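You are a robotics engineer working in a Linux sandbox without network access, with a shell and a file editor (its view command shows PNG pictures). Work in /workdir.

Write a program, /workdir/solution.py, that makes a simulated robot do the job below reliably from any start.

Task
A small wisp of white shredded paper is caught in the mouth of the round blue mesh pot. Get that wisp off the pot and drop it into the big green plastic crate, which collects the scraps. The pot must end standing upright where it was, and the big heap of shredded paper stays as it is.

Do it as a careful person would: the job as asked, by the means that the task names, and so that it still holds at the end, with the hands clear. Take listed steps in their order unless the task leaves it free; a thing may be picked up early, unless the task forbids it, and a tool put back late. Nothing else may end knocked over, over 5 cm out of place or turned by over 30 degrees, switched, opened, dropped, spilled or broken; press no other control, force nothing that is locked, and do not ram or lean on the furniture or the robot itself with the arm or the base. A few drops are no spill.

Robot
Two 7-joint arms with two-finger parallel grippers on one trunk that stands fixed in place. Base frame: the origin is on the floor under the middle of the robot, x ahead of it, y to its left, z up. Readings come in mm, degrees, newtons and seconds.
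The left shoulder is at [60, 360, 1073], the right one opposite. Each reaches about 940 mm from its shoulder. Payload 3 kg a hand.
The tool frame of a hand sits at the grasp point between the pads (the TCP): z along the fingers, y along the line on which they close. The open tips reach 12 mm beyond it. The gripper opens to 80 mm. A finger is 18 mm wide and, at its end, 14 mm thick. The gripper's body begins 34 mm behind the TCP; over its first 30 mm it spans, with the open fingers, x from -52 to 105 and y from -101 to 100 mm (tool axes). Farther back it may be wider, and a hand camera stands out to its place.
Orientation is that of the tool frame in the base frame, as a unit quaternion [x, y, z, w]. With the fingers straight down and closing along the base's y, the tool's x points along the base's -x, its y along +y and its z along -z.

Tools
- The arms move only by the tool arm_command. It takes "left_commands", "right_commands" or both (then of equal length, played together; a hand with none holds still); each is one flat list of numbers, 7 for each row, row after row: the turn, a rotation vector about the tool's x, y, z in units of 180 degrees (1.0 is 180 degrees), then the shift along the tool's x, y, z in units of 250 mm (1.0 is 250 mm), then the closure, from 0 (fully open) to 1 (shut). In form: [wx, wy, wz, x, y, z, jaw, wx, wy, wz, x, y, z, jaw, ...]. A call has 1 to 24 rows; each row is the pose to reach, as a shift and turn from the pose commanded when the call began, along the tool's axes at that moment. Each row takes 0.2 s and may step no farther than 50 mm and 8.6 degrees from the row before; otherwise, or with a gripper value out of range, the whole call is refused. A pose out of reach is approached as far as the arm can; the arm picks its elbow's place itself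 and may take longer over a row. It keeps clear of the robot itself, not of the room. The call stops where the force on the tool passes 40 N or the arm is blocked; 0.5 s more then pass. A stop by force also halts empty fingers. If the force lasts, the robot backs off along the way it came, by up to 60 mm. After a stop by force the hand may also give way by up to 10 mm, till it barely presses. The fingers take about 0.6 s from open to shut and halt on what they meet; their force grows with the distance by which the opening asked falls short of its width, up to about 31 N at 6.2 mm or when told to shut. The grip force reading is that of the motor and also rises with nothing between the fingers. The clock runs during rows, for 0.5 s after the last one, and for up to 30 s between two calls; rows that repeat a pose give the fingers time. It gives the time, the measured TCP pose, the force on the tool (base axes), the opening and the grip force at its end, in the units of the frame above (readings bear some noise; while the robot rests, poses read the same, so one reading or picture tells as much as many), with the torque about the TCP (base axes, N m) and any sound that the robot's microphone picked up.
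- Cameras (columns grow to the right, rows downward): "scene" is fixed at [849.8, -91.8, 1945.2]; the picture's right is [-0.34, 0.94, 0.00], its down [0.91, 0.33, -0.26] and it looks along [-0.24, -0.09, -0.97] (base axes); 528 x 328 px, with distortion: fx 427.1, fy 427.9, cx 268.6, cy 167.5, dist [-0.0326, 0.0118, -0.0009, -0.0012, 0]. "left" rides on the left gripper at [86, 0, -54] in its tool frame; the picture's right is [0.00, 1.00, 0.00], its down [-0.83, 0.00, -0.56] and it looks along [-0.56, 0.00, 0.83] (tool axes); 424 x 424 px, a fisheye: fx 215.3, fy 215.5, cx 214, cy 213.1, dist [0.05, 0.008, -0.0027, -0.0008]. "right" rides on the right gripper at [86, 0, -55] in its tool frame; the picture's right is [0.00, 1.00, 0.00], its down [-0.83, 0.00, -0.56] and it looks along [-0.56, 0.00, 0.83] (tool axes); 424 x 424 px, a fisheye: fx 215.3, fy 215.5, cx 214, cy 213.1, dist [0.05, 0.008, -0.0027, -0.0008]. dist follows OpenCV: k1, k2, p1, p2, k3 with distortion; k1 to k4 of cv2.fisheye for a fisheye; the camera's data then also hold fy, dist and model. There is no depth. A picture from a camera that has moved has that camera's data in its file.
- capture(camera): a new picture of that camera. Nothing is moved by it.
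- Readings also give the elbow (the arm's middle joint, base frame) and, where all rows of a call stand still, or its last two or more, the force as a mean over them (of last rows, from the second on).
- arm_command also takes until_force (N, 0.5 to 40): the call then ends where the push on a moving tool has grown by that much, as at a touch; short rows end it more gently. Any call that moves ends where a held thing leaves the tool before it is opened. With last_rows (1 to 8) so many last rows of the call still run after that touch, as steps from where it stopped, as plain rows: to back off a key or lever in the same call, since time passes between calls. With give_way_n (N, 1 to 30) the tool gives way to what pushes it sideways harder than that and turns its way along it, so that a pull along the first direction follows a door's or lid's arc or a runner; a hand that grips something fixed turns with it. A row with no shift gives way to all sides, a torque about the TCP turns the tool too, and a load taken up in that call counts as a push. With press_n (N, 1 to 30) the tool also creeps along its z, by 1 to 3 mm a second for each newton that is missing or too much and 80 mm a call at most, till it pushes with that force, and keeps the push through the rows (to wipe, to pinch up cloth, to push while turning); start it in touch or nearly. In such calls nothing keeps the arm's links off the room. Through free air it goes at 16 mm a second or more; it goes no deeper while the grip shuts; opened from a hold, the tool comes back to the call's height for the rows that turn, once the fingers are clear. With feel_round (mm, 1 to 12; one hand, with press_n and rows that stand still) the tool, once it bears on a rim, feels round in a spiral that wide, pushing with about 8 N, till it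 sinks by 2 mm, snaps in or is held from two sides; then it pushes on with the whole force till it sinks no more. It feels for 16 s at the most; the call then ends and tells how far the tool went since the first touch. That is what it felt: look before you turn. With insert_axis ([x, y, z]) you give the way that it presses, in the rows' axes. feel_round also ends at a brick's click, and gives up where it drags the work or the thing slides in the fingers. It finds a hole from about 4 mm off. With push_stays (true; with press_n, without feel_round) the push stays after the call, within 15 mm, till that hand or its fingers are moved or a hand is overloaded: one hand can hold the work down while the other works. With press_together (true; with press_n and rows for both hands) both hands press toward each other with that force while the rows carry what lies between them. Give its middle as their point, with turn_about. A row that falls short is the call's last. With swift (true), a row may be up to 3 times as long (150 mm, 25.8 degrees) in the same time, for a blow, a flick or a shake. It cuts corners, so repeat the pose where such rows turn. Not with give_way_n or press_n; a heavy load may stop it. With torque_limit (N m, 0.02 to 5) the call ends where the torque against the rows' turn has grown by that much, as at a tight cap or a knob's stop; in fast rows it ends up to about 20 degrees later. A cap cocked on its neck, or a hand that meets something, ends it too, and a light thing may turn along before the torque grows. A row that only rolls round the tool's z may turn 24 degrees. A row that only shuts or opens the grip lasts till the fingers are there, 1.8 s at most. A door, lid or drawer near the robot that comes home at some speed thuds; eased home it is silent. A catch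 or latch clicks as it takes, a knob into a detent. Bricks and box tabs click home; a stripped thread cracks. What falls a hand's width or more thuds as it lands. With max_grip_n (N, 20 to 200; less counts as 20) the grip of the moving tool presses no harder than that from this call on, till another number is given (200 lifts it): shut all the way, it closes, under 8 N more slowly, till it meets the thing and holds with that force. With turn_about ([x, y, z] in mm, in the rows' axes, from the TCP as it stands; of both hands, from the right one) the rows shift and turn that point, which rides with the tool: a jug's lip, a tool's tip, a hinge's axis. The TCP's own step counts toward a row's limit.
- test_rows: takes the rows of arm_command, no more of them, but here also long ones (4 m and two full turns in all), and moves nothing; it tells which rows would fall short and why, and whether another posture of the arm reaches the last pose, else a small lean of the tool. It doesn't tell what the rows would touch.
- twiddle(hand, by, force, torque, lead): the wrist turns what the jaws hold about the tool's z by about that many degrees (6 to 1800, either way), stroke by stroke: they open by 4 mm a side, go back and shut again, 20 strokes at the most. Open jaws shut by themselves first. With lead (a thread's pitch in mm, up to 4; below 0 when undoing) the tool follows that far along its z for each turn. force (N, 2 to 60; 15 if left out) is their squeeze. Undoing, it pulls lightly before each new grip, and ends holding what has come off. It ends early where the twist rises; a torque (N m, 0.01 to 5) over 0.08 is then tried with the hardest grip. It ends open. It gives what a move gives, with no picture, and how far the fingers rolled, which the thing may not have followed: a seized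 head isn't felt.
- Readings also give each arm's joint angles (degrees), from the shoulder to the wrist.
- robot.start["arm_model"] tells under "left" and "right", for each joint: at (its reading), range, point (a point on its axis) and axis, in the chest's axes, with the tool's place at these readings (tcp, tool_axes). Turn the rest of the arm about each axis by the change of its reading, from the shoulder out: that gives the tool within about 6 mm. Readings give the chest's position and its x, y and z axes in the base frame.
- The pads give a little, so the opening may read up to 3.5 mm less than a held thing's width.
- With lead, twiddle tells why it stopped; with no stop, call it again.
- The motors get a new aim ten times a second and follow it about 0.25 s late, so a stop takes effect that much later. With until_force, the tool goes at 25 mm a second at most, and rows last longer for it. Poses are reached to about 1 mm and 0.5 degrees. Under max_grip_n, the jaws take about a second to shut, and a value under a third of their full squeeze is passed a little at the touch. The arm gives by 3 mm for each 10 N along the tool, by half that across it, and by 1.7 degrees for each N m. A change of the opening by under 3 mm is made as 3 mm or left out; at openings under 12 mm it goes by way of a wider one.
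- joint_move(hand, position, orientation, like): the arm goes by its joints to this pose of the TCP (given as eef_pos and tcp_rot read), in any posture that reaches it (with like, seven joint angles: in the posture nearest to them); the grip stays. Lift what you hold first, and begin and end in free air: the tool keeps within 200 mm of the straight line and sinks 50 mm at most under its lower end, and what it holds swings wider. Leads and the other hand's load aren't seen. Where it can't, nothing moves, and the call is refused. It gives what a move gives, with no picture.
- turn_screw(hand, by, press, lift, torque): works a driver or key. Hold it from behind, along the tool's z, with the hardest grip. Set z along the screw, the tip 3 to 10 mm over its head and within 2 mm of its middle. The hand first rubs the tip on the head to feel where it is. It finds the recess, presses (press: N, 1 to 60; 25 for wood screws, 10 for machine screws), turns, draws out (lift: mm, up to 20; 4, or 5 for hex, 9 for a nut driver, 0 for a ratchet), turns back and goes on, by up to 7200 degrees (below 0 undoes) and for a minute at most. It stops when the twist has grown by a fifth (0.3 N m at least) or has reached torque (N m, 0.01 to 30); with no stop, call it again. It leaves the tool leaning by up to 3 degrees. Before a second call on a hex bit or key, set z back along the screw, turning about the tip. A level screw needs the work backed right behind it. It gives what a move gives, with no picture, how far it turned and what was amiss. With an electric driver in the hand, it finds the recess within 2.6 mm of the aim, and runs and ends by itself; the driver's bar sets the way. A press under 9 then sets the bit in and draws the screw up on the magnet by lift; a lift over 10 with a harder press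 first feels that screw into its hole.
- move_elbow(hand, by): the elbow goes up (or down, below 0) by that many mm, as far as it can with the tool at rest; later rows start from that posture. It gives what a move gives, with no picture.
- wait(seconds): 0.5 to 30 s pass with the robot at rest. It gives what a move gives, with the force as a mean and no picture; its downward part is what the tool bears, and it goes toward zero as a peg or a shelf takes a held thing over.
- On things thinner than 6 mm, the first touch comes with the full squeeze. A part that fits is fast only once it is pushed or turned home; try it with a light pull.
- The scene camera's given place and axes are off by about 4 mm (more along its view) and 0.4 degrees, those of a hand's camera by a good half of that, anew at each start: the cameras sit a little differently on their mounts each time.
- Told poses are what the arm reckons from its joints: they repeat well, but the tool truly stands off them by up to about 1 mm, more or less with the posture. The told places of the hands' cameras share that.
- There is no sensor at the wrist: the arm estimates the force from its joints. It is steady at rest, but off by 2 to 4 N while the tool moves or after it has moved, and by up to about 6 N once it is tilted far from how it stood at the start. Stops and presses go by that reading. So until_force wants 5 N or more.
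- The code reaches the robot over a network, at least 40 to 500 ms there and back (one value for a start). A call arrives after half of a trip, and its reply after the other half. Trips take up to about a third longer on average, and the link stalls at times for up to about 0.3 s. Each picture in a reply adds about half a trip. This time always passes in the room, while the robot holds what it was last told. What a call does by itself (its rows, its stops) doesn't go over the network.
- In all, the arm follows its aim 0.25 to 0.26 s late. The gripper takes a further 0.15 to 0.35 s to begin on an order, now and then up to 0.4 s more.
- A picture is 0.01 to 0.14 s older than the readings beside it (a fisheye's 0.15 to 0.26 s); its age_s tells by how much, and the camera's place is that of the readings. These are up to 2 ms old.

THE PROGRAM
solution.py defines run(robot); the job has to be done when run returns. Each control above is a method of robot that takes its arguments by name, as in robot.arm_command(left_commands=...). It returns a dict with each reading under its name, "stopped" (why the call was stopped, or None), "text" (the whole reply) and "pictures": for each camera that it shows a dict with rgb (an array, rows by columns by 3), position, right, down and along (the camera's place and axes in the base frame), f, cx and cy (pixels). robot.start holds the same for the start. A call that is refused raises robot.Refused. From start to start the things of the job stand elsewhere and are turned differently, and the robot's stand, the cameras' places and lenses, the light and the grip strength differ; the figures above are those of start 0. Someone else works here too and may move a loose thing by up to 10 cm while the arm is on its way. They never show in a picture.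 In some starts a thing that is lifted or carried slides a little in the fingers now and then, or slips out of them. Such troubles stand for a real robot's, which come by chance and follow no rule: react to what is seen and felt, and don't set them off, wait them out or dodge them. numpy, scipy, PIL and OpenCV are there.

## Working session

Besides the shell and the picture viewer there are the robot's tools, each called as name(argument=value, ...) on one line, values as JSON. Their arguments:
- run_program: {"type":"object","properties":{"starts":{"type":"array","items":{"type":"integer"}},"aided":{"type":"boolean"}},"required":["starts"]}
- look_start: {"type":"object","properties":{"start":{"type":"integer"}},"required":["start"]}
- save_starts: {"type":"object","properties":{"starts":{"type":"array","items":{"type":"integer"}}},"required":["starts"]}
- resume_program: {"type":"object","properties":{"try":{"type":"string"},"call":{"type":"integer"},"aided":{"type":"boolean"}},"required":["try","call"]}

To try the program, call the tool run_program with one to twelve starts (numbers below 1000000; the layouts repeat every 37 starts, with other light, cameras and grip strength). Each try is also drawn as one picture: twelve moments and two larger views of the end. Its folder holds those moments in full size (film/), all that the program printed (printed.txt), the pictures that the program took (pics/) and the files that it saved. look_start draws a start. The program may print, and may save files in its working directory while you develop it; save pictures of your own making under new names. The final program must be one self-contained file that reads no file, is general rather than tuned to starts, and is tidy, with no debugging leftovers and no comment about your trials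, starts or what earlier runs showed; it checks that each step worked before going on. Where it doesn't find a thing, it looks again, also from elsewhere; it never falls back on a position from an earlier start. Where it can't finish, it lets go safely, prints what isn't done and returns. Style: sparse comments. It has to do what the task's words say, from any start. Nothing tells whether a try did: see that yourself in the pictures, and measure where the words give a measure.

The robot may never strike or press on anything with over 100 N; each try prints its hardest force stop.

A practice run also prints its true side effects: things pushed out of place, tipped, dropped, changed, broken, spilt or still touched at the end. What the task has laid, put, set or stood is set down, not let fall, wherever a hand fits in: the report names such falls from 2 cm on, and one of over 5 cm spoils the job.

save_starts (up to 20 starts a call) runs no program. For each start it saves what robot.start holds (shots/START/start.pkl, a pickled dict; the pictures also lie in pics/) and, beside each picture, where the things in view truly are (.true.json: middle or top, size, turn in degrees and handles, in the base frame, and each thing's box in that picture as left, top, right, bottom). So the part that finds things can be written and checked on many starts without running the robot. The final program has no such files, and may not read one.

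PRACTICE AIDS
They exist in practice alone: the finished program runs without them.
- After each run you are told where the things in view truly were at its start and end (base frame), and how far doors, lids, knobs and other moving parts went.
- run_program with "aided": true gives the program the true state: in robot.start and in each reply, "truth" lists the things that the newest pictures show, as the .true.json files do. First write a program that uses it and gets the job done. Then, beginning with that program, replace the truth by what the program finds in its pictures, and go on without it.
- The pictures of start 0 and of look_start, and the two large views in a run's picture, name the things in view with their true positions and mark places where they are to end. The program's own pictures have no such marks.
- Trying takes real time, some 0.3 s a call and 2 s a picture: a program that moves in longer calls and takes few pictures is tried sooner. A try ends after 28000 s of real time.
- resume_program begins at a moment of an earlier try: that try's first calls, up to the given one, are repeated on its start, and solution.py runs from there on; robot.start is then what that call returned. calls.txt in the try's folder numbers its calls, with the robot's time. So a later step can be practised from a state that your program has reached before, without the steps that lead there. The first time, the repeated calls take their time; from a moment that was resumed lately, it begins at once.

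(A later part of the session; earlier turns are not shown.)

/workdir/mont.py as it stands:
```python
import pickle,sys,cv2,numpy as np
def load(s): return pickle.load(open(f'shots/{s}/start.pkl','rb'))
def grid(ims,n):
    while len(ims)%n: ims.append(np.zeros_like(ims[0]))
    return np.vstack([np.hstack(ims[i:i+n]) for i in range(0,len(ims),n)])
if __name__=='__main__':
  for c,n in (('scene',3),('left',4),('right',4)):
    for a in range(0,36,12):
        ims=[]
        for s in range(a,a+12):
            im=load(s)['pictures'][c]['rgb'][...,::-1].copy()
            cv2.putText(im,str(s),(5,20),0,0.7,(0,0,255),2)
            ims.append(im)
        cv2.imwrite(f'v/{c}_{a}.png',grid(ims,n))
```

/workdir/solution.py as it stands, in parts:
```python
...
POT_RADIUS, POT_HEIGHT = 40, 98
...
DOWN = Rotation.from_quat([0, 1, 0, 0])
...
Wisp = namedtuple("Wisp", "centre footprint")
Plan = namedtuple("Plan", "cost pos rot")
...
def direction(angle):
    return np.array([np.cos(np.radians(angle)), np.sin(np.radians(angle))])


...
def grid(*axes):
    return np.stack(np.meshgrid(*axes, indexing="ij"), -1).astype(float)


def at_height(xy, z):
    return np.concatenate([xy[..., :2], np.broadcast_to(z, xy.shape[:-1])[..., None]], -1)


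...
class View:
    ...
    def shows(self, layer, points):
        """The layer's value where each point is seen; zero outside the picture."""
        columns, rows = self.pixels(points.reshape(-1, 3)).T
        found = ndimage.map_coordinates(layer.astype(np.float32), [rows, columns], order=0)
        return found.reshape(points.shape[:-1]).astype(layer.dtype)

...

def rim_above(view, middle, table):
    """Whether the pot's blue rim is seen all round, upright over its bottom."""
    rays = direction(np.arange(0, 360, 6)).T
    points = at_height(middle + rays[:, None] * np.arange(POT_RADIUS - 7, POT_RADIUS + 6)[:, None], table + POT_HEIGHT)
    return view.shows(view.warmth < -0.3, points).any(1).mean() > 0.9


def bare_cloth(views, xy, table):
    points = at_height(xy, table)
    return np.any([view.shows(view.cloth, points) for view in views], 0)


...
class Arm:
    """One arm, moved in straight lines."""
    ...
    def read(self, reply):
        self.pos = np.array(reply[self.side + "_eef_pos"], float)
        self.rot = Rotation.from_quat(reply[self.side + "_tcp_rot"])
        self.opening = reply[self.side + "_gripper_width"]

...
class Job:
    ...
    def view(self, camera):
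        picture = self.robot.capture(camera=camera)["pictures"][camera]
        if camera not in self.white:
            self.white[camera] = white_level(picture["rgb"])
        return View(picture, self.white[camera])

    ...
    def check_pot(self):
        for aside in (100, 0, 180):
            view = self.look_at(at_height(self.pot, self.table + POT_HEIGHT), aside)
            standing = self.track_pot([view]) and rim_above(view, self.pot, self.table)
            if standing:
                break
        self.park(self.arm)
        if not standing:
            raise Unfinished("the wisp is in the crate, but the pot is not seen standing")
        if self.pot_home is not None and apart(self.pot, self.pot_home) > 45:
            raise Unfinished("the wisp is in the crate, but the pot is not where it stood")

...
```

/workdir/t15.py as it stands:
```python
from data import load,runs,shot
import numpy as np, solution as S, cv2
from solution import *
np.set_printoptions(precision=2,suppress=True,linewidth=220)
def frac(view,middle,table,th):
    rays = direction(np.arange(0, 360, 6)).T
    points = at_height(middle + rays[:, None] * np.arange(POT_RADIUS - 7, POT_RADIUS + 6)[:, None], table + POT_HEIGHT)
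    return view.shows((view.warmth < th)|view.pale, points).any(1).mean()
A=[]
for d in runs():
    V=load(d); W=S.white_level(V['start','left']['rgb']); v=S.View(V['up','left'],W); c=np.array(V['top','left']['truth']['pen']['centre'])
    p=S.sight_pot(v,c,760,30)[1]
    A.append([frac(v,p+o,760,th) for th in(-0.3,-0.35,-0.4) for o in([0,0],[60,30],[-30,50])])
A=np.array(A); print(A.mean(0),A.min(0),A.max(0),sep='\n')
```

```bash
cd /workdir && python - <<'EOF'
s=open('solution.py').read()
i=s.index("def rim_above"); j=s.index("def bare_cloth")
s=s[:i]+'''def rim_above(view, middle, table):
    """The share of the pot's blue rim that is seen upright over its bottom."""
    centres = middle + grid(*[np.arange(-8, 9)] * 2).reshape(-1, 1, 2)
    rims = at_height(centres + (POT_RADIUS - 1) * direction(np.arange(0, 360, 6)).T, table + POT_HEIGHT - 1)
    return view.shows(view.warmth < -0.3, rims).mean(1).max()


'''+s[j:]
s=s.replace("rim_above(view, self.pot, self.table)\n","rim_above(view, self.pot, self.table) > 0.85\n")
open('solution.py','w').write(s)
s=open('t15.py').read()
i=s.index("def frac"); j=s.index("A=[]")
s=s[:i]+'''def frac(view,middle,table,th):
    centres = middle + grid(*[np.arange(-8, 9)] * 2).reshape(-1, 1, 2)
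    rims = at_height(centres + (POT_RADIUS - 1) * direction(np.arange(0, 360, 6)).T, table + POT_HEIGHT - 1)
    return view.shows((view.warmth < th)|view.pale, rims).mean(1).max()
'''+s[j:]
open('t15.py','w').write(s)
EOF
python t15.py
cat > dev.py <<'EOF'
"""Wraps solution.py's text with logging; usage: python dev.py [extra.py] -> writes solution.py from main.py"""
import sys
src=open('main.py').read()
extra=open(sys.argv[1]).read() if len(sys.argv)>1 else ''
log='''
import time as _t
def _log(*a): open('log.txt','a').write(' '.join(str(x) for x in a)+'\\n')
np.set_printoptions(precision=1,suppress=True,linewidth=200)
def _fmt(x):
    if isinstance(x,Plan): return f'Plan({x.cost:.0f},{x.pos},{(x.rot*DOWN.inv()).as_euler("zyx",degrees=True)})'
    if isinstance(x,Wisp): return f'Wisp({x.centre})'
    if isinstance(x,Rotation): return str((x*DOWN.inv()).as_euler("zyx",degrees=True))
    if isinstance(x,Arm): return x.side
    if isinstance(x,View): return 'view'
    if isinstance(x,(list,tuple)): return '['+','.join(map(_fmt,x))+']'
    return str(x)
def _wrap(cls,name):
    f=getattr(cls,name)
    def g(self,*a,**k):
        t=_t.process_time()
        try: r=f(self,*a,**k)
        except Exception as e:
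            _log('  !!',name,repr(e)); raise
        ex=''
        if name in('look_round','feel_table') and self.crate: ex=f'crate {self.crate.centre} {self.crate.yaw:.1f} table {self.table:.1f} pot {self.pot}'
        if name=='track_pot': ex=f'pot {self.pot}'
        _log('  ',name,*map(_fmt,a),'->',_fmt(r),ex,f'{_t.process_time()-t:.1f}s'); return r
    setattr(cls,name,g)
for _n in 'look_round track_pot feel_table free_spot plan_grasp plan_drop examine nearby_wisps holding check_pot set_down'.split(): _wrap(Job,_n)
_rim=rim_above
def rim_above(*a):
    r=_rim(*a); _log('   rim',r); return r
_read=Arm.read
def _r(self,reply):
    _read(self,reply); s=self.side
    _log(reply['time'],s,self.pos,_fmt(self.rot),'F',reply[s+'_contact_force'],'w',self.opening,reply.get('stopped') or '')
Arm.read=_r
'''
open('solution.py','w').write(src+log+extra)
EOF
cp solution.py main.py && python dev.py && python -c "import solution"
```

```text
[0.99 0.77 0.78 0.99 0.69 0.72 0.99 0.64 0.68]
[0.95 0.72 0.7  0.93 0.65 0.68 0.93 0.6  0.6 ]
[1.   0.83 0.87 1.   0.72 0.77 1.   0.68 0.73]
```

run_program(starts=[100,101,102])

```text
start 100: the program ran to its end; ended at 84 s after 50 calls; force stops 0; side effects: none; picture: runs/012_start100/film.png
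truly, at the start (base frame, mm): wisp of shredded paper middle [680.0, 160.0, 865.0], turned -90.0 degrees; delivery crate middle [685.0, -271.0, 845.0], turned -126.0 degrees; pen pot middle [680.0, 160.0, 809.0], turned -90.0 degrees
truly, at the end (base frame, mm): wisp of shredded paper middle [696.0, -211.0, 793.0]; delivery crate middle [685.0, -271.0, 845.0], turned -126.0 degrees
truly, parts that move: upper blank right front tab turns from 90 (shut) to 0 (open) degrees: -0 at the start, -0 to -0 on the way, -0 at the end
Done: the wisp lies in the crate and the pot stands in its place.

start 101: the program ran to its end; ended at 92 s after 59 calls; force stops 0; side effects: none; picture: runs/012_start101/film.png
truly, at the start (base frame, mm): wisp of shredded paper middle [680.0, 210.0, 865.0], turned -90.0 degrees; delivery crate middle [676.0, -109.0, 845.0], turned 97.0 degrees; pen pot middle [680.0, 210.0, 809.0], turned -90.0 degrees
truly, at the end (base frame, mm): wisp of shredded paper middle [664.0, -69.0, 792.0]; delivery crate middle [676.0, -109.0, 845.0], turned 97.0 degrees
truly, parts that move: upper blank right front tab turns from 90 (shut) to 0 (open) degrees: -0 at the start, -0 to -0 on the way, -0 at the end
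Done: the wisp lies in the crate and the pot stands in its place.

start 102: the program ran to its end; ended at 90 s after 51 calls; force stops 0; side effects: none; picture: runs/012_start102/film.png
truly, at the start (base frame, mm): wisp of shredded paper middle [630.0, 160.0, 865.0], turned -90.0 degrees; delivery crate middle [643.0, -135.0, 845.0], turned 15.0 degrees; pen pot middle [630.0, 160.0, 809.0], turned -90.0 degrees
truly, at the end (base frame, mm): wisp of shredded paper middle [661.0, -117.0, 792.0]; delivery crate middle [643.0, -135.0, 845.0], turned 15.0 degrees
truly, parts that move: upper blank right front tab turns from 90 (shut) to 0 (open) degrees: -0 at the start, -0 to -0 on the way, -0 at the end; lower blank right front tab turns from 90 (shut) to 0 (open) degrees: -0 at the start, -0 to -0 on the way, -0 at the end
Done: the wisp lies in the crate and the pot stands in its place.
```

```bash
cd /workdir && cat runs/012_start101/log.txt | cut -c1-220; cat runs/012_start101/calls.txt | cut -c1-160 | head -70
```

```text
0.0 left [ 536.5  286.4 1155.3] [ 0.  0. -0.] F [0.0, 0.0, 0.0] w 80.2 
0.0 right [ 553.6 -237.9 1180. ] [ 0.  0. -0.] F [0.0, 0.0, 0.0] w 80.2 
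   look_round -> True crate [ 672.6 -113.1] 96.6 table 759.3 pot None 1.9s
   nearby_wisps 108 -> [[675.8 200.5 872. ]]  0.0s
   holding -> False  0.0s
   track_pot [view,view,view] -> False pot [675.8 200.5] 0.0s
   look_round -> True crate [ 672.6 -113.3] 96.6 table 759.3 pot [675.8 200.5] 0.6s
   nearby_wisps 108 20 -> [[675.6 200.4 872. ],[670.1 205.4 779.3],[305.4 337.4 779.3]]  0.0s
   plan_grasp left Wisp([675.6 200.4 872. ]) -> Plan(953,[675.6 200.4 874.8],[-59.5   0.   -0. ])  0.3s
   plan_drop left -> Plan(739,[667.4 -68.6 809.3],[ 7.3  0.  -0. ])  0.9s
   plan_grasp right Wisp([675.6 200.4 872. ]) -> Plan(974,[675.6 200.4 881.2],[-21.5 -34.1 -12.5])  0.2s
   plan_drop right -> Plan(727,[ 677.8 -158.   809.3],[ 6.9  0.  -0. ])  0.9s
8.8 right [ 399.4 -520.4 1223.3] [-0.1 -0.   0.1] F [-0.1, 0.1, 1.1] w 80.2 
   free_spot left [675.8 200.5] -> [[675.8 375.5 771.3],[ 1.4  0.  -0. ]]  0.0s
11.7 left [675.6 375.8 994.2] [ 1.4 -0.  -0.2] F [-0.9, -1.4, 0.5] w 80.2 
   track_pot [view,view,view] -> True pot [679.8 206.5] 0.0s
   look_round -> True crate [ 674.6 -120.9] 96.8 table 759.3 pot [679.8 206.5] 0.8s
15.4 left [676.4 375.8 841.8] [ 1.4 -0.1 -0.1] F [0.0, -0.7, 1.2] w 80.2 
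18.1 left [675.6 375.9 799.1] [ 1.4 -0.1 -0.1] F [0.1, -0.5, 1.4] w 80.2 
22.4 left [675.2 375.5 772.7] [ 1.5 -0.  -0.1] F [0.0, -1.0, 0.1] w 80.2 stopped in row 19 (left hand): the force on the tool changed by as much as was asked; the commanded pose now lies on the row's line, as far along a
24.0 left [675.8 376.1 841. ] [ 1.4 -0.1 -0.1] F [-1.3, -2.0, -1.5] w 80.2 
   feel_table -> None crate [ 674.6 -120.9] 96.8 table 760.7 pot [679.8 206.5] 0.8s
26.5 left [675.8 375.8 995.7] [ 1.4 -0.1 -0.1] F [-1.9, -0.6, -1.4] w 80.2 
30.1 left [ 675.9  113.9 1006.6] [-90.5   0.2   0.1] F [-1.2, -0.2, -1.2] w 80.2 
31.8 left [ 674.2  214.9 1006.9] [-89.8  -0.2  -0.3] F [1.1, -2.9, -0.7] w 80.2 
   track_pot [view,view,view] -> True pot [679.8 212.5] 0.0s
   look_round -> True crate [ 674.7 -118.3] 97.1 table 760.7 pot [679.8 212.5] 0.6s
   examine [675.6 200.4 872. ] -> Wisp([678.8 209.3 873.3])  0.7s
   plan_grasp left Wisp([678.8 209.3 873.3]) -> Plan(959,[676.9 207.2 876.2],[-98.7   0.   -0. ])  0.5s
34.9 left [677.6 207.1 995.8] [-98.7   0.1   0.4] F [0.6, -0.8, 0.3] w 80.2 
36.7 left [677.  206.8 931.4] [-98.8  -0.2   0.1] F [-0.8, -0.6, -0.1] w 80.2 
   track_pot [view] -> True pot [679.8 212.5] 0.0s
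40.5 left [676.5 207.2 875.5] [-98.8   0.2  -0.3] F [-0.5, -0.3, 0.2] w 80.2 
43.0 left [676.4 207.3 875.9] [-98.8   0.2  -0.3] F [0.1, -0.8, -0.5] w 59.3 
51.0 left [676.4 207.5 875.9] [-98.8   0.2  -0.3] F [0.1, -0.6, -0.5] w 1.9 
53.2 left [677.2 207.  901.7] [-98.8   0.2  -0.3] F [-0.8, -0.2, -2.4] w 1.9 
   track_pot [view] 50 -> True pot [683.8 208.5] 0.0s
55.9 left [676.6 206.6 930.4] [-98.8   0.2  -0.3] F [-1.7, -0.5, -1.2] w 1.9 
   track_pot [view] 50 -> True pot [681.8 208.5] 0.0s
57.8 left [676.7 207.1 996. ] [-98.8   0.2  -0.3] F [-1.2, -1.1, -0.8] w 1.9 
   holding -> True  0.0s
   track_pot [view,view,view] -> True pot [679.8 212.5] 0.0s
   look_round -> True crate [ 675.  -120.1] 97.1 table 760.7 pot [679.8 212.5] 0.5s
   holding -> True  0.0s
   plan_drop left -> Plan(736,[669.4 -75.4 810.7],[-83.   0.  -0.])  0.7s
62.9 left [670.  -75.8 995. ] [-83.1  -0.1   0.4] F [-1.0, -0.4, -0.4] w 1.9 
   track_pot [view,view,view] -> False pot [679.8 212.5] 0.0s
   look_round -> False crate [ 675.  -120.1] 97.1 table 760.7 pot [679.8 212.5] 0.4s
   holding -> True  0.0s
   plan_drop left -> Plan(721,[669.4 -75.4 810.7],[-83.   0.  -0.])  0.9s
65.7 left [669.8 -75.8 995.8] [-82.6   0.1  -0.2] F [-1.3, -0.1, -0.6] w 1.9 
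   track_pot [view,view,view] -> False pot [679.8 212.5] 0.0s
   look_round -> False crate [ 675.  -120.1] 97.1 table 760.7 pot [679.8 212.5] 0.4s
   holding -> True  0.0s
   plan_drop left -> Plan(721,[669.4 -75.4 810.7],[-83.   0.  -0.])  0.8s
68.5 left [669.1 -74.9 995.9] [-83.1   0.1  -0.3] F [-0.9, 0.4, -0.9] w 1.9 
   track_pot [view,view,view] -> False pot [679.8 212.5] 0.0s
   look_round -> True crate [ 676.2 -124.5] 96.8 table 760.7 pot [679.8 212.5] 0.5s
   holding -> True  0.0s
74.6 left [669.9 -74.5 888.1] [-83.1   0.1  -0.3] F [-0.4, -0.7, 0.9] w 1.9 
78.6 left [669.8 -74.9 811.3] [-83.1   0.1  -0.3] F [-0.6, -0.8, 0.1] w 1.9 
81.0 left [669.8 -74.9 811.3] [-83.1   0.1  -0.3] F [-0.7, -0.5, 0.2] w 79.4 
83.8 left [668.8 -76.3 995.5] [-83.1   0.1  -0.3] F [-0.7, -0.8, -1.8] w 79.4 
   holding -> False  0.0s
   track_pot [view,view,view] -> False pot [679.8 212.5] 0.0s
   look_round -> False crate [ 676.2 -124.5] 96.8 table 760.7 pot [679.8 212.5] 0.5s
   nearby_wisps 108 20 -> [[663.3 -68.4 789.7],[663.  -45.3 868.7]]  0.1s
87.6 left [679.9 226.6 996.9] [-90.3  -0.2   0.4] F [0.4, -1.5, -2.1] w 79.4 
   track_pot [view] -> True pot [679.8 210.5] 0.0s
   rim 1.0
91.7 left [ 401.4  521.4 1224.2] [-0.2 -0.   0.1] F [0.6, -0.6, -1.3] w 79.4 
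   check_pot -> None  0.1s
1 0.2 s capture
2 0.4 s capture
3 0.6 s capture
4 2.6 s capture
5 2.9 s capture
6 3.1 s capture
7 8.8 s arm_command
8 11.7 s arm_command
9 11.8 s capture
10 12.0 s capture
11 12.2 s capture
12 15.4 s arm_command
13 18.1 s arm_command
14 22.4 s arm_command
15 24.0 s arm_command
16 26.5 s arm_command
17 30.1 s arm_command
18 30.3 s capture
19 31.8 s arm_command
20 31.9 s capture
21 32.1 s capture
22 32.4 s capture
23 32.6 s capture
24 34.9 s arm_command
25 36.7 s arm_command
26 37.0 s capture
27 40.5 s arm_command
28 43.0 s arm_command
29 51.0 s arm_command
30 53.2 s arm_command
31 53.4 s capture
32 55.9 s arm_command
33 56.0 s capture
34 57.8 s arm_command
35 57.9 s capture
36 58.1 s capture
37 58.4 s capture
38 62.9 s arm_command
39 63.0 s capture
40 63.2 s capture
41 63.4 s capture
42 65.7 s arm_command
43 65.8 s capture
44 66.1 s capture
45 66.2 s capture
46 68.5 s arm_command
47 68.6 s capture
48 68.8 s capture
49 69.1 s capture
50 74.6 s arm_command
51 78.6 s arm_command
52 81.0 s arm_command
53 83.8 s arm_command
54 84.0 s capture
55 84.2 s capture
56 84.4 s capture
57 87.6 s arm_command
58 87.7 s capture
59 91.7 s arm_command
```

View /workdir/runs/012_start101/film.png

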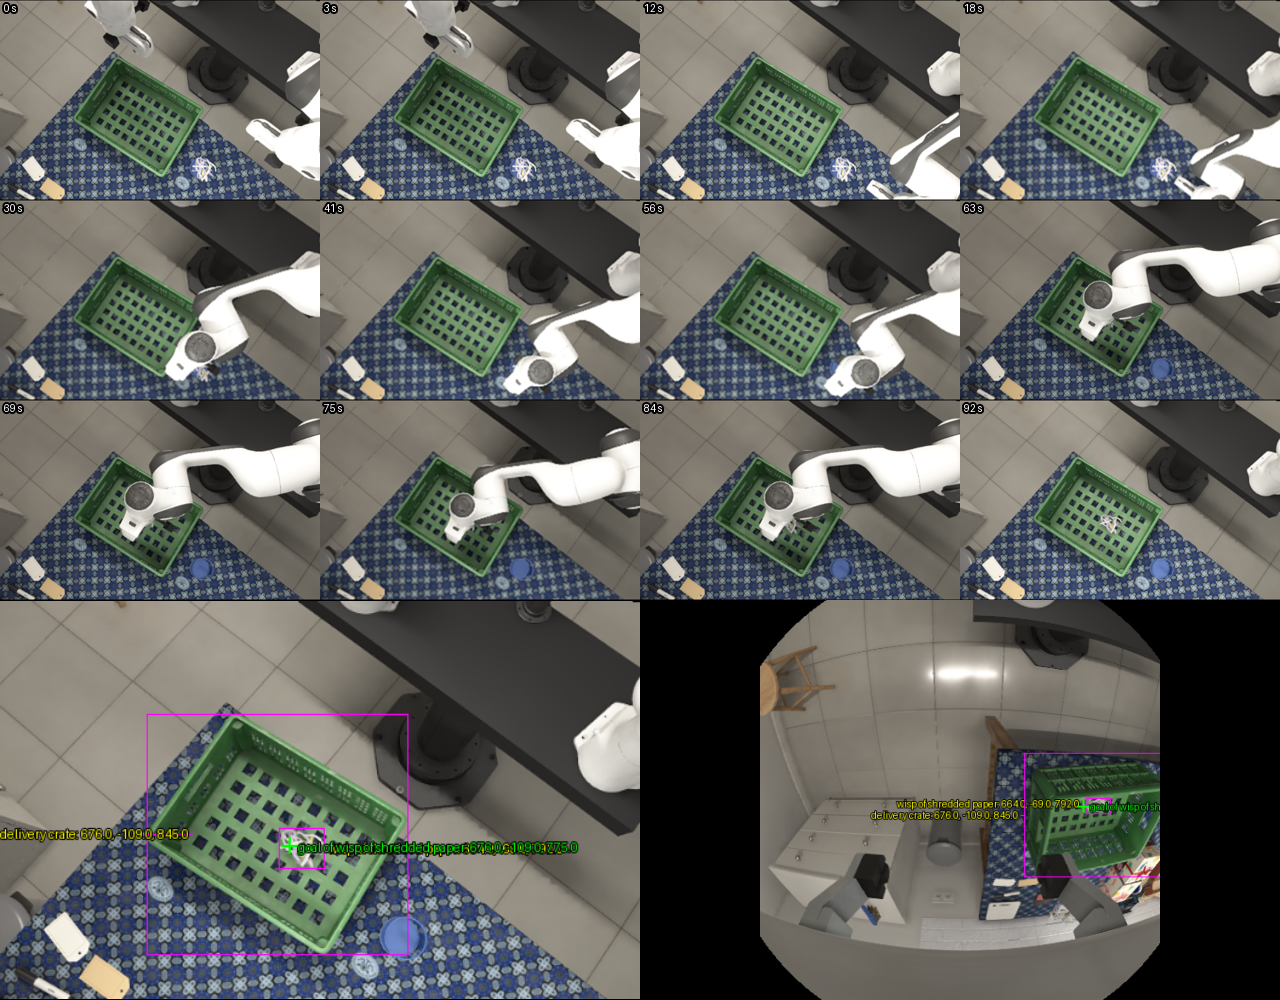

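```bash
cd /workdir && ls runs/012_start101/pics | head -80 | tr '\n' ' '; cat runs/012_start101/pics/*_right.json | head -c 900; cat runs/012_start101/printed.txt
```

```text
000_left.json 000_left.png 000_right.json 000_right.png 000_scene.json 000_scene.png 001_scene.json 001_scene.png 002_left.json 002_left.png 003_right.json 003_right.png 004_scene.json 004_scene.png 005_left.json 005_left.png 006_right.json 006_right.png 010_scene.json 010_scene.png 011_left.json 011_left.png 012_right.json 012_right.png 022_left.json 022_left.png 024_left.json 024_left.png 025_scene.json 025_scene.png 026_left.json 026_left.png 027_right.json 027_right.png 030_left.json 030_left.png 037_left.json 037_left.png 039_left.json 039_left.png 042_scene.json 042_scene.png 043_left.json 043_left.png 044_right.json 044_right.png 046_scene.json 046_scene.png 047_left.json 047_left.png 048_right.json 048_right.png 050_scene.json 050_scene.png 051_left.json 051_left.png 052_right.json 052_right.png 054_scene.json 054_scene.png 055_left.json 055_left.png 056_right.json 056_right.png 063_scene.json 063_scene.png 064_left.json 064_left.png 065_right.json 065_right.png 067_left.json 067_left.png {"position": [467.9, -237.3, 1234.0], "right": [0.0004, 1.0, 0.0005], "down": [0.8273, -0.0007, 0.5617], "along": [0.5617, 0.0002, -0.8273], "f": 215.3, "cx": 214.0, "cy": 213.1, "fy": 215.5, "dist": [0.05, 0.008, -0.0027, -0.0008], "model": "fisheye", "age_s": 0.181}{"position": [468.0, -237.2, 1234.1], "right": [0.0003, 1.0, 0.0006], "down": [0.8272, -0.0006, 0.5618], "along": [0.5618, 0.0004, -0.8272], "f": 215.3, "cx": 214.0, "cy": 213.1, "fy": 215.5, "dist": [0.05, 0.008, -0.0027, -0.0008], "model": "fisheye", "age_s": 0.159}{"position": [468.0, -237.2, 1234.0], "right": [0.0002, 1.0, 0.0006], "down":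 [0.8273, -0.0006, 0.5617], "along": [0.5617, 0.0004, -0.8273], "f": 215.3, "cx": 214.0, "cy": 213.1, "fy": 215.5, "dist": [0.05, 0.008, -0.0027, -0.0008], "model": "fisheye", "age_s": 0.167}{"position": [314.2, -519.6, 1277.5], "right": [0.0002, 1.0, 0.0008], "down": [0.8275, -0.0006, Done: the wisp lies in the crate and the pot stands in its place.
```

run_program(starts=[103,104,105,106,107,108,109,110,111,112,113,114])

```text
start 103: the program ran to its end; ended at 114 s after 52 calls; force stops 0; side effects: none; picture: runs/013_start103/film.png
truly, at the start (base frame, mm): wisp of shredded paper middle [680.0, 210.0, 865.0], turned -90.0 degrees; delivery crate middle [703.0, -140.0, 845.0], turned 11.0 degrees
truly, at the end (base frame, mm): wisp of shredded paper middle [680.0, -161.0, 792.0]; delivery crate middle [703.0, -140.0, 845.0], turned 11.0 degrees
truly, parts that move: upper blank right front tab turns from 90 (shut) to 0 (open) degrees: -0 at the start, -0 to -0 on the way, -0 at the end
Done: the wisp lies in the crate and the pot stands in its place.

start 104: the program ran to its end; ended at 103 s after 51 calls; force stops 0; side effects: none; picture: runs/013_start104/film.png
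truly, at the start (base frame, mm): wisp of shredded paper middle [680.0, 110.0, 865.0], turned -90.0 degrees; delivery crate middle [739.0, -202.0, 845.0], turned -118.0 degrees; pen pot middle [680.0, 110.0, 809.0], turned -90.0 degrees; gift with a red bow middle [960.0, 207.0, 859.0], turned -89.0 degrees
truly, at the end (base frame, mm): wisp of shredded paper middle [813.0, -165.0, 788.0]; delivery crate middle [739.0, -202.0, 845.0], turned -118.0 degrees
truly, parts that move: upper blank right front tab turns from 90 (shut) to 0 (open) degrees: -0 at the start, -0 to -0 on the way, -0 at the end; lower blank right front tab turns from 90 (shut) to 0 (open) degrees: -0 at the start, -0 to -0 on the way, -0 at the end; upper blank right wall turns from 90 (shut) to 0 (open) degrees: 0 at the start, 0 to 0 on the way, 0 at the end
Done: the wisp lies in the crate and the pot stands in its place.

start 105: the program ran to its end; ended at 119 s after 52 calls; force stops 0; side effects: none; picture: runs/013_start105/film.png
truly, at the start (base frame, mm): wisp of shredded paper middle [630.0, 210.0, 865.0], turned -90.0 degrees; delivery crate middle [709.0, -230.0, 845.0], turned 1.0 degrees; pen pot middle [630.0, 210.0, 809.0], turned -90.0 degrees
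truly, at the end (base frame, mm): wisp of shredded paper middle [713.0, -271.0, 792.0]; delivery crate middle [709.0, -230.0, 845.0], turned 1.0 degrees
Done: the wisp lies in the crate and the pot stands in its place.

start 106: the program ran to its end; ended at 90 s after 50 calls; force stops 0; side effects: none; picture: runs/013_start106/film.png
truly, at the start (base frame, mm): wisp of shredded paper middle [630.0, 160.0, 865.0], turned -90.0 degrees; delivery crate middle [662.0, -326.0, 845.0], turned 10.0 degrees; pen pot middle [630.0, 160.0, 809.0], turned -90.0 degrees; gift with a red bow middle [910.0, 257.0, 859.0], turned -89.0 degrees
truly, at the end (base frame, mm): wisp of shredded paper middle [552.0, -297.0, 792.0]; delivery crate middle [662.0, -326.0, 845.0], turned 10.0 degrees
Done: the wisp lies in the crate and the pot stands in its place.

start 107: the program ran to its end; ended at 94 s after 53 calls; force stops 0; side effects: none; picture: runs/013_start107/film.png
truly, at the start (base frame, mm): wisp of shredded paper middle [730.0, 210.0, 865.0], turned -90.0 degrees; delivery crate middle [762.0, -81.0, 845.0], turned -5.0 degrees
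truly, at the end (base frame, mm): wisp of shredded paper middle [712.0, -46.0, 791.0]; delivery crate middle [762.0, -81.0, 845.0], turned -5.0 degrees
truly, parts that move: upper blank right front tab turns from 90 (shut) to 0 (open) degrees: -0 at the start, -0 to -0 on the way, -0 at the end
Done: the wisp lies in the crate and the pot stands in its place.

start 108: the program ran to its end; ended at 98 s after 55 calls; force stops 0; side effects: none; picture: runs/013_start108/film.png
truly, at the start (base frame, mm): wisp of shredded paper middle [630.0, 210.0, 865.0], turned -90.0 degrees; delivery crate middle [659.0, -193.0, 845.0], turned 20.0 degrees
truly, at the end (base frame, mm): wisp of shredded paper middle [613.0, -236.0, 792.0]; delivery crate middle [659.0, -193.0, 845.0], turned 20.0 degrees
truly, parts that move: upper blank right front tab turns from 90 (shut) to 0 (open) degrees: -0 at the start, -0 to -0 on the way, -0 at the end
Done: the wisp lies in the crate and the pot stands in its place.

start 109: the program ran to its end; ended at 103 s after 50 calls; force stops 0; side effects: none; picture: runs/013_start109/film.png
truly, at the start (base frame, mm): wisp of shredded paper middle [730.0, 160.0, 865.0], turned -90.0 degrees; delivery crate middle [766.0, -232.0, 845.0], turned -137.0 degrees
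truly, at the end (base frame, mm): wisp of shredded paper middle [641.0, -312.0, 794.0]; delivery crate middle [766.0, -232.0, 845.0], turned -137.0 degrees
truly, parts that move: upper blank right front tab turns from 90 (shut) to 0 (open) degrees: -0 at the start, -0 to -0 on the way, -0 at the end; lower blank right front tab turns from 90 (shut) to 0 (open) degrees: -0 at the start, -0 to -0 on the way, -0 at the end
Done: the wisp lies in the crate and the pot stands in its place.

start 110: the program ran to its end; ended at 92 s after 51 calls; force stops 0; side effects: none; picture: runs/013_start110/film.png
truly, at the start (base frame, mm): wisp of shredded paper middle [630.0, 210.0, 865.0], turned -90.0 degrees; delivery crate middle [622.0, -94.0, 845.0], turned -6.0 degrees; pen pot middle [630.0, 210.0, 809.0], turned -90.0 degrees; gift with a red bow middle [910.0, 307.0, 859.0], turned -89.0 degrees
truly, at the end (base frame, mm): wisp of shredded paper middle [585.0, -73.0, 792.0]; delivery crate middle [622.0, -94.0, 845.0], turned -6.0 degrees
truly, parts that move: upper blank right front tab turns from 90 (shut) to 0 (open) degrees: -0 at the start, -0 to -0 on the way, -0 at the end
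Done: the wisp lies in the crate and the pot stands in its place.

start 111: the program ran to its end; ended at 101 s after 51 calls; force stops 0; side effects: none; picture: runs/013_start111/film.png
truly, at the start (base frame, mm): wisp of shredded paper middle [680.0, 160.0, 865.0], turned -90.0 degrees; delivery crate middle [760.0, -242.0, 845.0], turned -65.0 degrees; pen pot middle [680.0, 160.0, 809.0], turned -90.0 degrees
truly, at the end (base frame, mm): wisp of shredded paper middle [766.0, -258.0, 791.0]; delivery crate middle [760.0, -242.0, 845.0], turned -65.0 degrees
truly, parts that move: upper blank right front tab turns from 90 (shut) to 0 (open) degrees: -0 at the start, -0 to -0 on the way, -0 at the end
Done: the wisp lies in the crate and the pot stands in its place.

start 112: the program ran to its end; ended at 144 s after 74 calls; force stops 0; side effects: none; picture: runs/013_start112/film.png
truly, at the start (base frame, mm): wisp of shredded paper middle [680.0, 110.0, 865.0], turned -90.0 degrees; delivery crate middle [686.0, -270.0, 845.0], turned 81.0 degrees
truly, at the end (base frame, mm): wisp of shredded paper middle [718.0, -293.0, 792.0]; delivery crate middle [686.0, -270.0, 845.0], turned 81.0 degrees
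truly, parts that move: upper blank right front tab turns from 90 (shut) to 0 (open) degrees: -0 at the start, -0 to -0 on the way, -0 at the end; lower blank right front tab turns from 90 (shut) to 0 (open) degrees: -0 at the start, -0 to -0 on the way, -0 at the end; upper blank right wall turns from 90 (shut) to 0 (open) degrees: 0 at the start, 0 to 0 on the way, 0 at the end; upper blank front wall turns from 90 (shut) to 0 (open) degrees: 0 at the start, 0 to 0 on the way, 0 at the end
Trying again: the pot came along with the wisp
Done: the wisp lies in the crate and the pot stands in its place.

start 113: the program ran to its end; ended at 82 s after 50 calls; force stops 0; side effects: none; picture: runs/013_start113/film.png
truly, at the start (base frame, mm): wisp of shredded paper middle [630.0, 160.0, 865.0], turned -90.0 degrees; delivery crate middle [697.0, -276.0, 845.0], turned -152.0 degrees; pen pot middle [630.0, 160.0, 809.0], turned -90.0 degrees
truly, at the end (base frame, mm): wisp of shredded paper middle [604.0, -268.0, 791.0]; delivery crate middle [697.0, -276.0, 845.0], turned -152.0 degrees
Done: the wisp lies in the crate and the pot stands in its place.

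start 114: the program ran to its end; ended at 113 s after 50 calls; force stops 0; side effects: none; picture: runs/013_start114/film.png
truly, at the start (base frame, mm): wisp of shredded paper middle [730.0, 110.0, 865.0], turned -90.0 degrees; delivery crate middle [759.0, -305.0, 845.0], turned -50.0 degrees; pen pot middle [730.0, 110.0, 809.0], turned -90.0 degrees
truly, at the end (base frame, mm): wisp of shredded paper middle [662.0, -280.0, 793.0]; delivery crate middle [759.0, -305.0, 845.0], turned -50.0 degrees
truly, parts that move: upper blank right front tab turns from 90 (shut) to 0 (open) degrees: -0 at the start, -0 to -0 on the way, -0 at the end
Done: the wisp lies in the crate and the pot stands in its place.
```

```bash
cd /workdir && cut -c1-170 runs/013_start112/log.txt | sed -n 1,110p; for s in 104 109; do echo == $s; grep -E "plan_drop|look_round|plan_grasp" runs/013_start$s/log.txt | cut -c1-150; done
```

```text
0.0 left [ 523.4  193.1 1242.7] [ 0.  0. -0.] F [0.0, 0.0, 0.0] w 80.0 
0.0 right [ 532.9 -338.1 1200. ] [ 0.1  0.  -0. ] F [0.0, 0.0, 0.0] w 80.0 
   look_round -> True crate [ 687.7 -267.8] 80.7 table 754.0 pot None 1.5s
   nearby_wisps 108 -> [[676.9 109.6 871.2]]  0.0s
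   holding -> False  0.0s
   track_pot [view,view,view] -> False pot [676.9 109.6] 0.0s
   look_round -> True crate [ 687.9 -268. ] 80.6 table 754.0 pot [676.9 109.6] 0.7s
   nearby_wisps 108 20 -> [[676.9 109.6 871.1]]  0.0s
   plan_grasp left Wisp([676.9 109.6 871.1]) -> Plan(946,[676.9 109.6 869.5],[-22.1   0.   -0. ])  0.6s
   plan_drop left -> Plan(871,[ 633.5 -167.8  900. ],[-0.  0. -0.])  1.0s
   plan_grasp right Wisp([676.9 109.6 871.1]) -> Plan(946,[676.9 109.6 869.5],[37.3  0.  -0. ])  0.4s
   plan_drop right -> Plan(722,[ 680.5 -312.4  804. ],[-6.7  0.  -0. ])  0.8s
10.6 right [ 399.9 -520.5 1222.9] [0.1 0.  0.1] F [-1.6, -0.7, -2.4] w 80.0 
   free_spot left [676.9 109.6] -> [[751.9 259.6 766. ],[-8.3  0.  -0. ]]  0.0s
14.4 left [751.9 259.3 989. ] [-8.1  0.2  0. ] F [-1.3, 0.1, 0.6] w 80.0 
   track_pot [view,view,view] -> True pot [680.9 107.6] 0.0s
   look_round -> True crate [ 687.9 -265.1] 80.8 table 754.0 pot [680.9 107.6] 0.5s
19.0 left [752.5 259.1 836. ] [-8.1  0.1  0. ] F [-1.1, -0.7, 0.3] w 80.0 
21.9 left [752.  259.2 794.4] [-8.1  0.1  0. ] F [0.0, 0.7, 0.6] w 80.0 
25.7 left [752.1 259.8 772.6] [-8.1  0.1  0. ] F [0.4, 0.0, 1.9] w 80.0 stopped in row 15 (left hand): the force on the tool changed by as much as was asked; the commande
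27.5 left [751.8 259.8 835.4] [-8.1  0.1  0. ] F [-1.6, 0.5, -0.5] w 80.0 
   feel_table -> None crate [ 687.9 -265.1] 80.8 table 760.6 pot [680.9 107.6] 0.6s
30.4 left [751.1 259.9 996.4] [-8.1  0.1  0. ] F [0.2, 1.5, 0.6] w 80.0 
33.8 left [ 679.    23.6 1005.3] [-88.5  -0.1   0.1] F [0.0, -1.2, 0.6] w 80.0 
36.1 left [ 676.1  124.  1006.4] [-88.2  -0.   -0.3] F [0.4, 0.8, 0.1] w 80.0 
   track_pot [view,view,view] -> True pot [682.9 111.6] 0.0s
   look_round -> True crate [ 688.5 -267.7] 80.4 table 760.6 pot [682.9 111.6] 0.7s
   examine [676.9 109.6 871.1] -> Wisp([680.2 109.7 874.7])  0.8s
   plan_grasp left Wisp([680.2 109.7 874.7]) -> Plan(958,[676.8 107.5 876.1],[-102.    0.   -0.])  1.0s
41.3 left [677.1 107.  995.9] [-102.1   -0.3    0.1] F [-0.4, 0.7, 0.8] w 80.0 
43.5 left [676.6 107.9 930.4] [-102.1    0.3    0.4] F [-0.7, 0.7, 1.9] w 80.0 
   track_pot [view] -> True pot [684.9 111.6] 0.0s
47.2 left [676.7 107.1 876.3] [-102.    -0.1    0.1] F [-0.3, -1.0, 0.9] w 80.0 
50.2 left [676.7 107.2 876.4] [-102.     0.2   -0.3] F [-0.1, 0.8, 1.8] w 59.1 
58.7 left [676.8 107.2 876.4] [-102.     0.2   -0.3] F [-0.1, 0.8, 1.8] w 3.3 
61.1 left [676.8 107.4 901.4] [-102.     0.2   -0.3] F [0.8, -0.1, -0.9] w 3.3 
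   track_pot [view] 50 -> True pot [688.9 105.6] 0.0s
64.3 left [676.5 107.2 931. ] [-102.     0.2   -0.3] F [0.6, 0.4, 0.0] w 3.3 
   track_pot [view] 50 -> True pot [704.9  83.6] 0.0s
69.6 left [677.3 107.6 875.6] [-102.     0.2   -0.3] F [-0.6, -0.3, 1.1] w 3.4 
72.6 left [677.2 107.6 875.6] [-102.     0.2   -0.3] F [-0.6, -0.3, 1.1] w 80.0 
75.1 left [676.3 107.7 996. ] [-102.     0.2   -0.3] F [-0.7, 0.8, 0.0] w 80.0 
   holding -> False  0.0s
   track_pot [view,view,view] -> False pot [704.9  83.6] 0.0s
   look_round -> True crate [ 688.2 -267.8] 80.4 table 760.6 pot [704.9  83.6] 0.7s
   nearby_wisps 108 20 -> [[680.8 108.7 873.5],[341.7  25.6 868.6],[ 223.1 -148.6  868.6],[289.9  50.9 780.6],[203.3 -68.2 780.6]]  0.1s
   plan_grasp left Wisp([680.8 108.7 873.5]) -> Plan(953,[680.8 108.7 876.1],[-22.   0.  -0.])  0.5s
   plan_drop left -> Plan(870,[ 693.2 -238.2  925.9],[-109.1  -20.7  -22.2])  0.8s
   plan_grasp right Wisp([680.8 108.7 873.5]) -> Plan(953,[680.8 108.7 876.1],[37.1  0.  -0. ])  0.4s
   plan_drop right -> Plan(738,[ 680.7 -312.2  810.6],[-6.6  0.  -0. ])  0.8s
81.4 left [ 682.4   22.8 1008.6] [-88.7  -0.5   0.2] F [-1.9, 0.4, 0.7] w 80.0 
83.6 left [ 680.7  123.3 1007.8] [-88.9   0.2  -0. ] F [-1.9, 2.2, 0.3] w 80.0 
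   track_pot [view,view,view] -> True pot [682.9 111.6] 0.0s
   look_round -> True crate [ 688.4 -267.9] 80.4 table 760.6 pot [682.9 111.6] 0.7s
   examine [680.8 108.7 873.5] -> Wisp([685.4 106.7 875.3])  0.8s
   plan_grasp left Wisp([685.4 106.7 875.3]) -> Plan(941,[686.  105.2 876.1],[-82.   0.  -0.])  1.0s
88.7 left [686.3 104.5 996.3] [-82.1   0.2  -0. ] F [-0.1, -0.3, 0.2] w 80.0 
90.7 left [685.9 105.3 930.6] [-82.1  -0.2  -0.2] F [-0.7, 1.1, 0.7] w 80.0 
   track_pot [view] -> True pot [682.9 111.6] 0.0s
94.5 left [686.6 105.2 876.5] [-82.1  -0.2  -0.2] F [-0.8, -0.7, -0.2] w 80.0 
96.9 left [686.7 105.1 876.5] [-82.1   0.3  -0. ] F [0.2, -0.5, 0.3] w 60.0 
105.5 left [686.8 105.3 876.4] [-82.    0.3  -0. ] F [-1.5, 1.1, -0.4] w 3.8 
108.0 left [685.6 105.1 901.1] [-82.    0.3  -0. ] F [-1.3, -0.5, 0.9] w 3.8 
   track_pot [view] 50 -> True pot [682.9 109.6] 0.0s
111.2 left [685.5 105.3 931.4] [-82.    0.2  -0. ] F [-0.1, 0.9, 0.4] w 3.8 
   track_pot [view] 50 -> True pot [682.9 109.6] 0.0s
113.6 left [685.5 104.9 995.1] [-82.1   0.3  -0. ] F [-0.7, -0.4, 1.2] w 3.8 
   holding -> True  0.0s
   track_pot [view,view,view] -> True pot [682.9 109.6] 0.0s
   look_round -> True crate [ 689.4 -266. ] 80.2 table 760.6 pot [682.9 109.6] 0.8s
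   holding -> True  0.0s
   plan_drop left -> Plan(870,[ 694.5 -236.4  925.9],[-109.   -20.8  -22.2])  0.8s
117.8 left [ 685.4  104.9 1006.7] [-82.1   0.2  -0. ] F [-1.3, -0.5, 1.0] w 3.8 
121.6 left [ 696.1 -236.9 1005.3] [-108.5  -21.1  -21.8] F [-0.5, 2.2, -0.5] w 3.8 
   track_pot [view,view,view] -> False pot [682.9 109.6] 0.0s
   look_round -> True crate [ 688.3 -265.7] 80.5 table 760.6 pot [682.9 109.6] 0.4s
   holding -> True  0.0s
127.7 left [ 695.1 -236.6  925.7] [-108.5  -21.1  -21.8] F [1.7, 0.3, 0.5] w 3.8 
131.4 left [ 695.2 -236.5  926. ] [-108.5  -21.   -21.9] F [1.7, 0.3, 0.5] w 79.8 
133.4 left [ 694.2 -236.4 1006.3] [-108.5  -21.   -21.9] F [-0.3, 0.7, 0.7] w 79.8 
   holding -> False  0.0s
   track_pot [view,view,view] -> False pot [682.9 109.6] 0.0s
   look_round -> True crate [ 687.9 -266.3] 80.4 table 760.6 pot [682.9 109.6] 0.5s
   nearby_wisps 108 20 -> [[ 719.8 -292.1  788.5],[ 712.8 -244.7  868.6]]  0.1s
138.7 left [ 684.3  124.1 1005.1] [-89.4   0.1  -0.1] F [-1.4, 0.4, -0.1] w 79.8 
   track_pot [view] -> True pot [682.9 111.6] 0.0s
   rim 1.0
143.5 left [ 400.   520.  1223.4] [-0.3 -0.2  0.1] F [0.1, -0.3, 1.1] w 79.8 
   check_pot -> None  0.1s
== 104
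   look_round -> True crate [ 740.9 -203.3] 61.9 table 754.0 pot None 1.3s
   look_round -> True crate [ 740.6 -203.3] 62.0 table 754.0 pot [674.7 104.3] 0.6s
   plan_grasp left Wisp([674.7 104.3 873.1]) -> Plan(947,[674.7 104.3 869.5],[-62.6   0.   -0. ])  0.3s
   plan_drop left -> Plan(884,[740.5 -84.3 918.2],[20.  -7.7 -6.4])  0.8s
   plan_grasp right Wisp([674.7 104.3 873.1]) -> Plan(948,[674.7 104.3 869.5],[-62.9   0.   -0. ])  0.3s
   plan_drop right -> Plan(728,[ 719.5 -243.1  804. ],[-32.   0.  -0.])  0.9s
   look_round -> True crate [ 740.7 -199.9] 61.4 table 754.0 pot [680.7 106.3] 0.7s
   look_round -> True crate [ 739.5 -200.8] 62.4 table 760.5 pot [676.7 112.3] 0.7s
   plan_grasp left Wisp([674.4 111.  877.2]) -> Plan(963,[677.  111.4 876. ],[-77.1   0.   -0. ])  0.5s
   look_round -> True crate [ 737.8 -201.3] 62.2 table 760.5 pot [674.7 112.3] 0.8s
   plan_drop left -> Plan(872,[ 792.1 -128.2  900.7],[ 61.3 -22.6 -20.2])  0.9s
   look_round -> True crate [ 741.6 -199.7] 61.9 table 760.5 pot [674.7 112.3] 0.6s
   look_round -> True crate [ 741.5 -200.9] 61.7 table 760.5 pot [674.7 112.3] 0.5s
== 109
   look_round -> True crate [ 764.6 -238.4] 42.5 table 753.4 pot None 1.4s
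   look_round -> True crate [ 764.6 -238.5] 42.6 table 753.4 pot [724.2 156.9] 0.6s
   plan_grasp left Wisp([724.3 156.7 870.8]) -> Plan(946,[724.3 156.7 868.9],[-17.   0.  -0.])  0.6s
   plan_drop left -> Plan(918,[ 640.  -258.1  928.4],[-42.1 -15.1 -13.3])  0.8s
   plan_grasp right Wisp([724.3 156.7 870.8]) -> Plan(958,[724.3 156.7 871.5],[ 40.4 -18.7  15.3])  0.3s
   plan_drop right -> Plan(728,[ 731.5 -269.   803.4],[39.8  0.  -0. ])  0.8s
   look_round -> True crate [ 764.7 -235.7] 42.6 table 753.4 pot [732.2 156.9] 0.7s
   look_round -> True crate [ 764.5 -236.7] 42.5 table 761.5 pot [732.2 162.9] 0.8s
   plan_grasp left Wisp([730.2 160.3 872.9]) -> Plan(959,[727.2 158.  877. ],[-101.6    0.    -0. ])  1.0s
   look_round -> True crate [ 764.  -235.2] 42.7 table 761.5 pot [732.2 160.9] 0.6s
   plan_drop left -> Plan(923,[ 639.4 -255.1  936.5],[-42.  -15.1 -13.2])  0.8s
   look_round -> True crate [ 764.6 -235.1] 42.4 table 761.5 pot [732.2 160.9] 0.5s
   look_round -> True crate [ 764.9 -234.3] 42.3 table 761.5 pot [732.2 160.9] 0.6s
```

View /workdir/runs/013_start112/film.png

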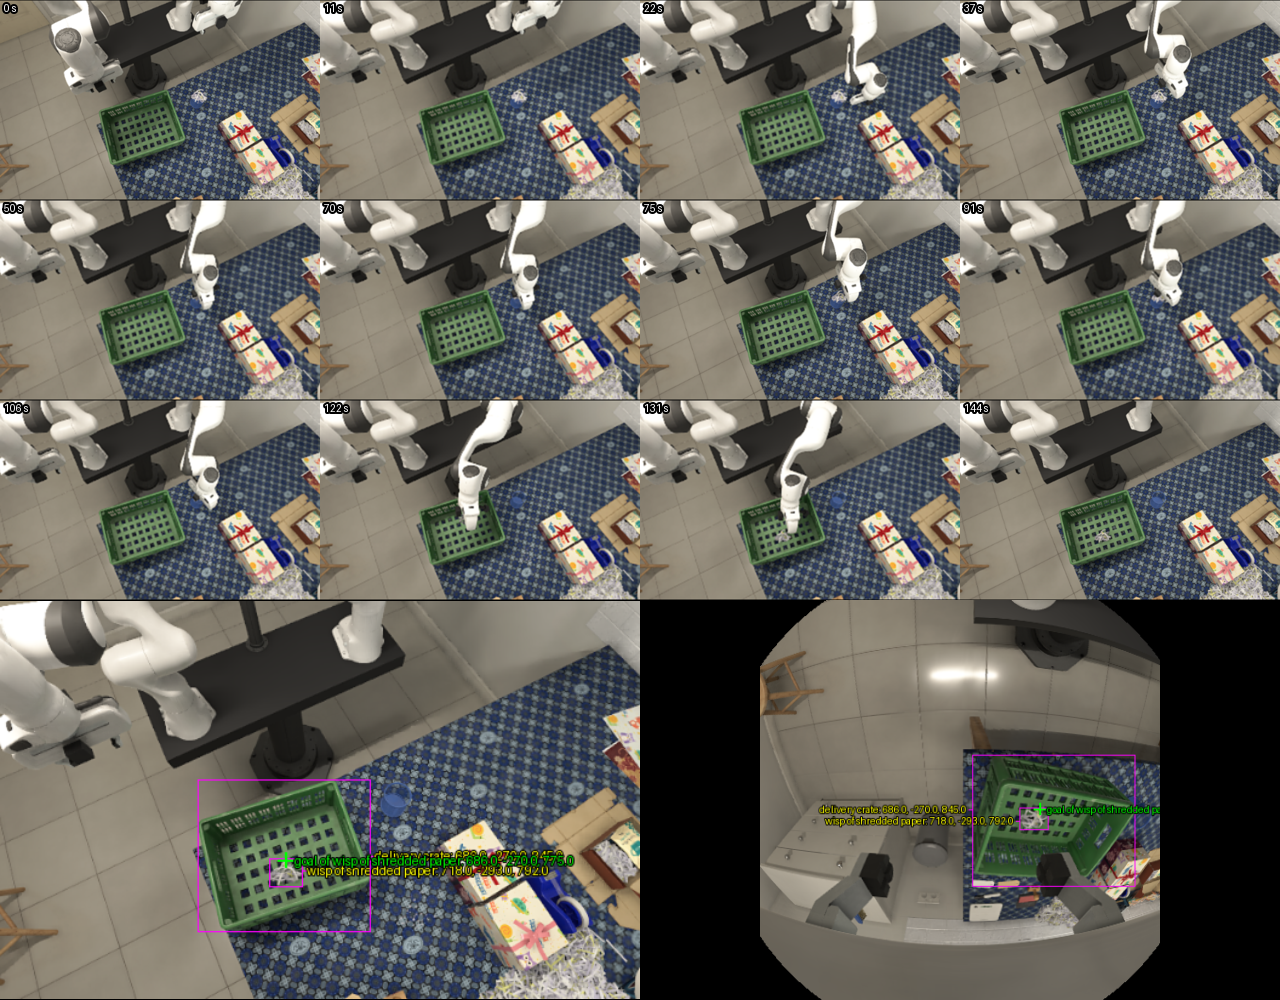

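```bash
cd /workdir && ls runs/013_start112/pics/*left.png | tr '\n' ' '; python - <<'EOF'
import glob,cv2
from mont import grid
f=sorted(glob.glob('runs/013_start112/pics/*left.png'))[4:14]
ims=[]
for x in f:
    im=cv2.imread(x); cv2.putText(im,x[-12:-4],(5,20),0,.6,(0,0,255),2); ims.append(im)
cv2.imwrite('v/a.png',grid(ims,4))
EOF
```

```text
runs/013_start112/pics/000_left.png runs/013_start112/pics/002_left.png runs/013_start112/pics/005_left.png runs/013_start112/pics/011_left.png runs/013_start112/pics/022_left.png runs/013_start112/pics/024_left.png runs/013_start112/pics/026_left.png runs/013_start112/pics/031_left.png runs/013_start112/pics/038_left.png runs/013_start112/pics/041_left.png runs/013_start112/pics/048_left.png runs/013_start112/pics/052_left.png runs/013_start112/pics/054_left.png runs/013_start112/pics/056_left.png runs/013_start112/pics/061_left.png runs/013_start112/pics/068_left.png runs/013_start112/pics/071_left.png runs/013_start112/pics/074_left.png runs/013_start112/pics/080_left.png runs/013_start112/pics/087_left.png runs/013_start112/pics/090_left.png 
```

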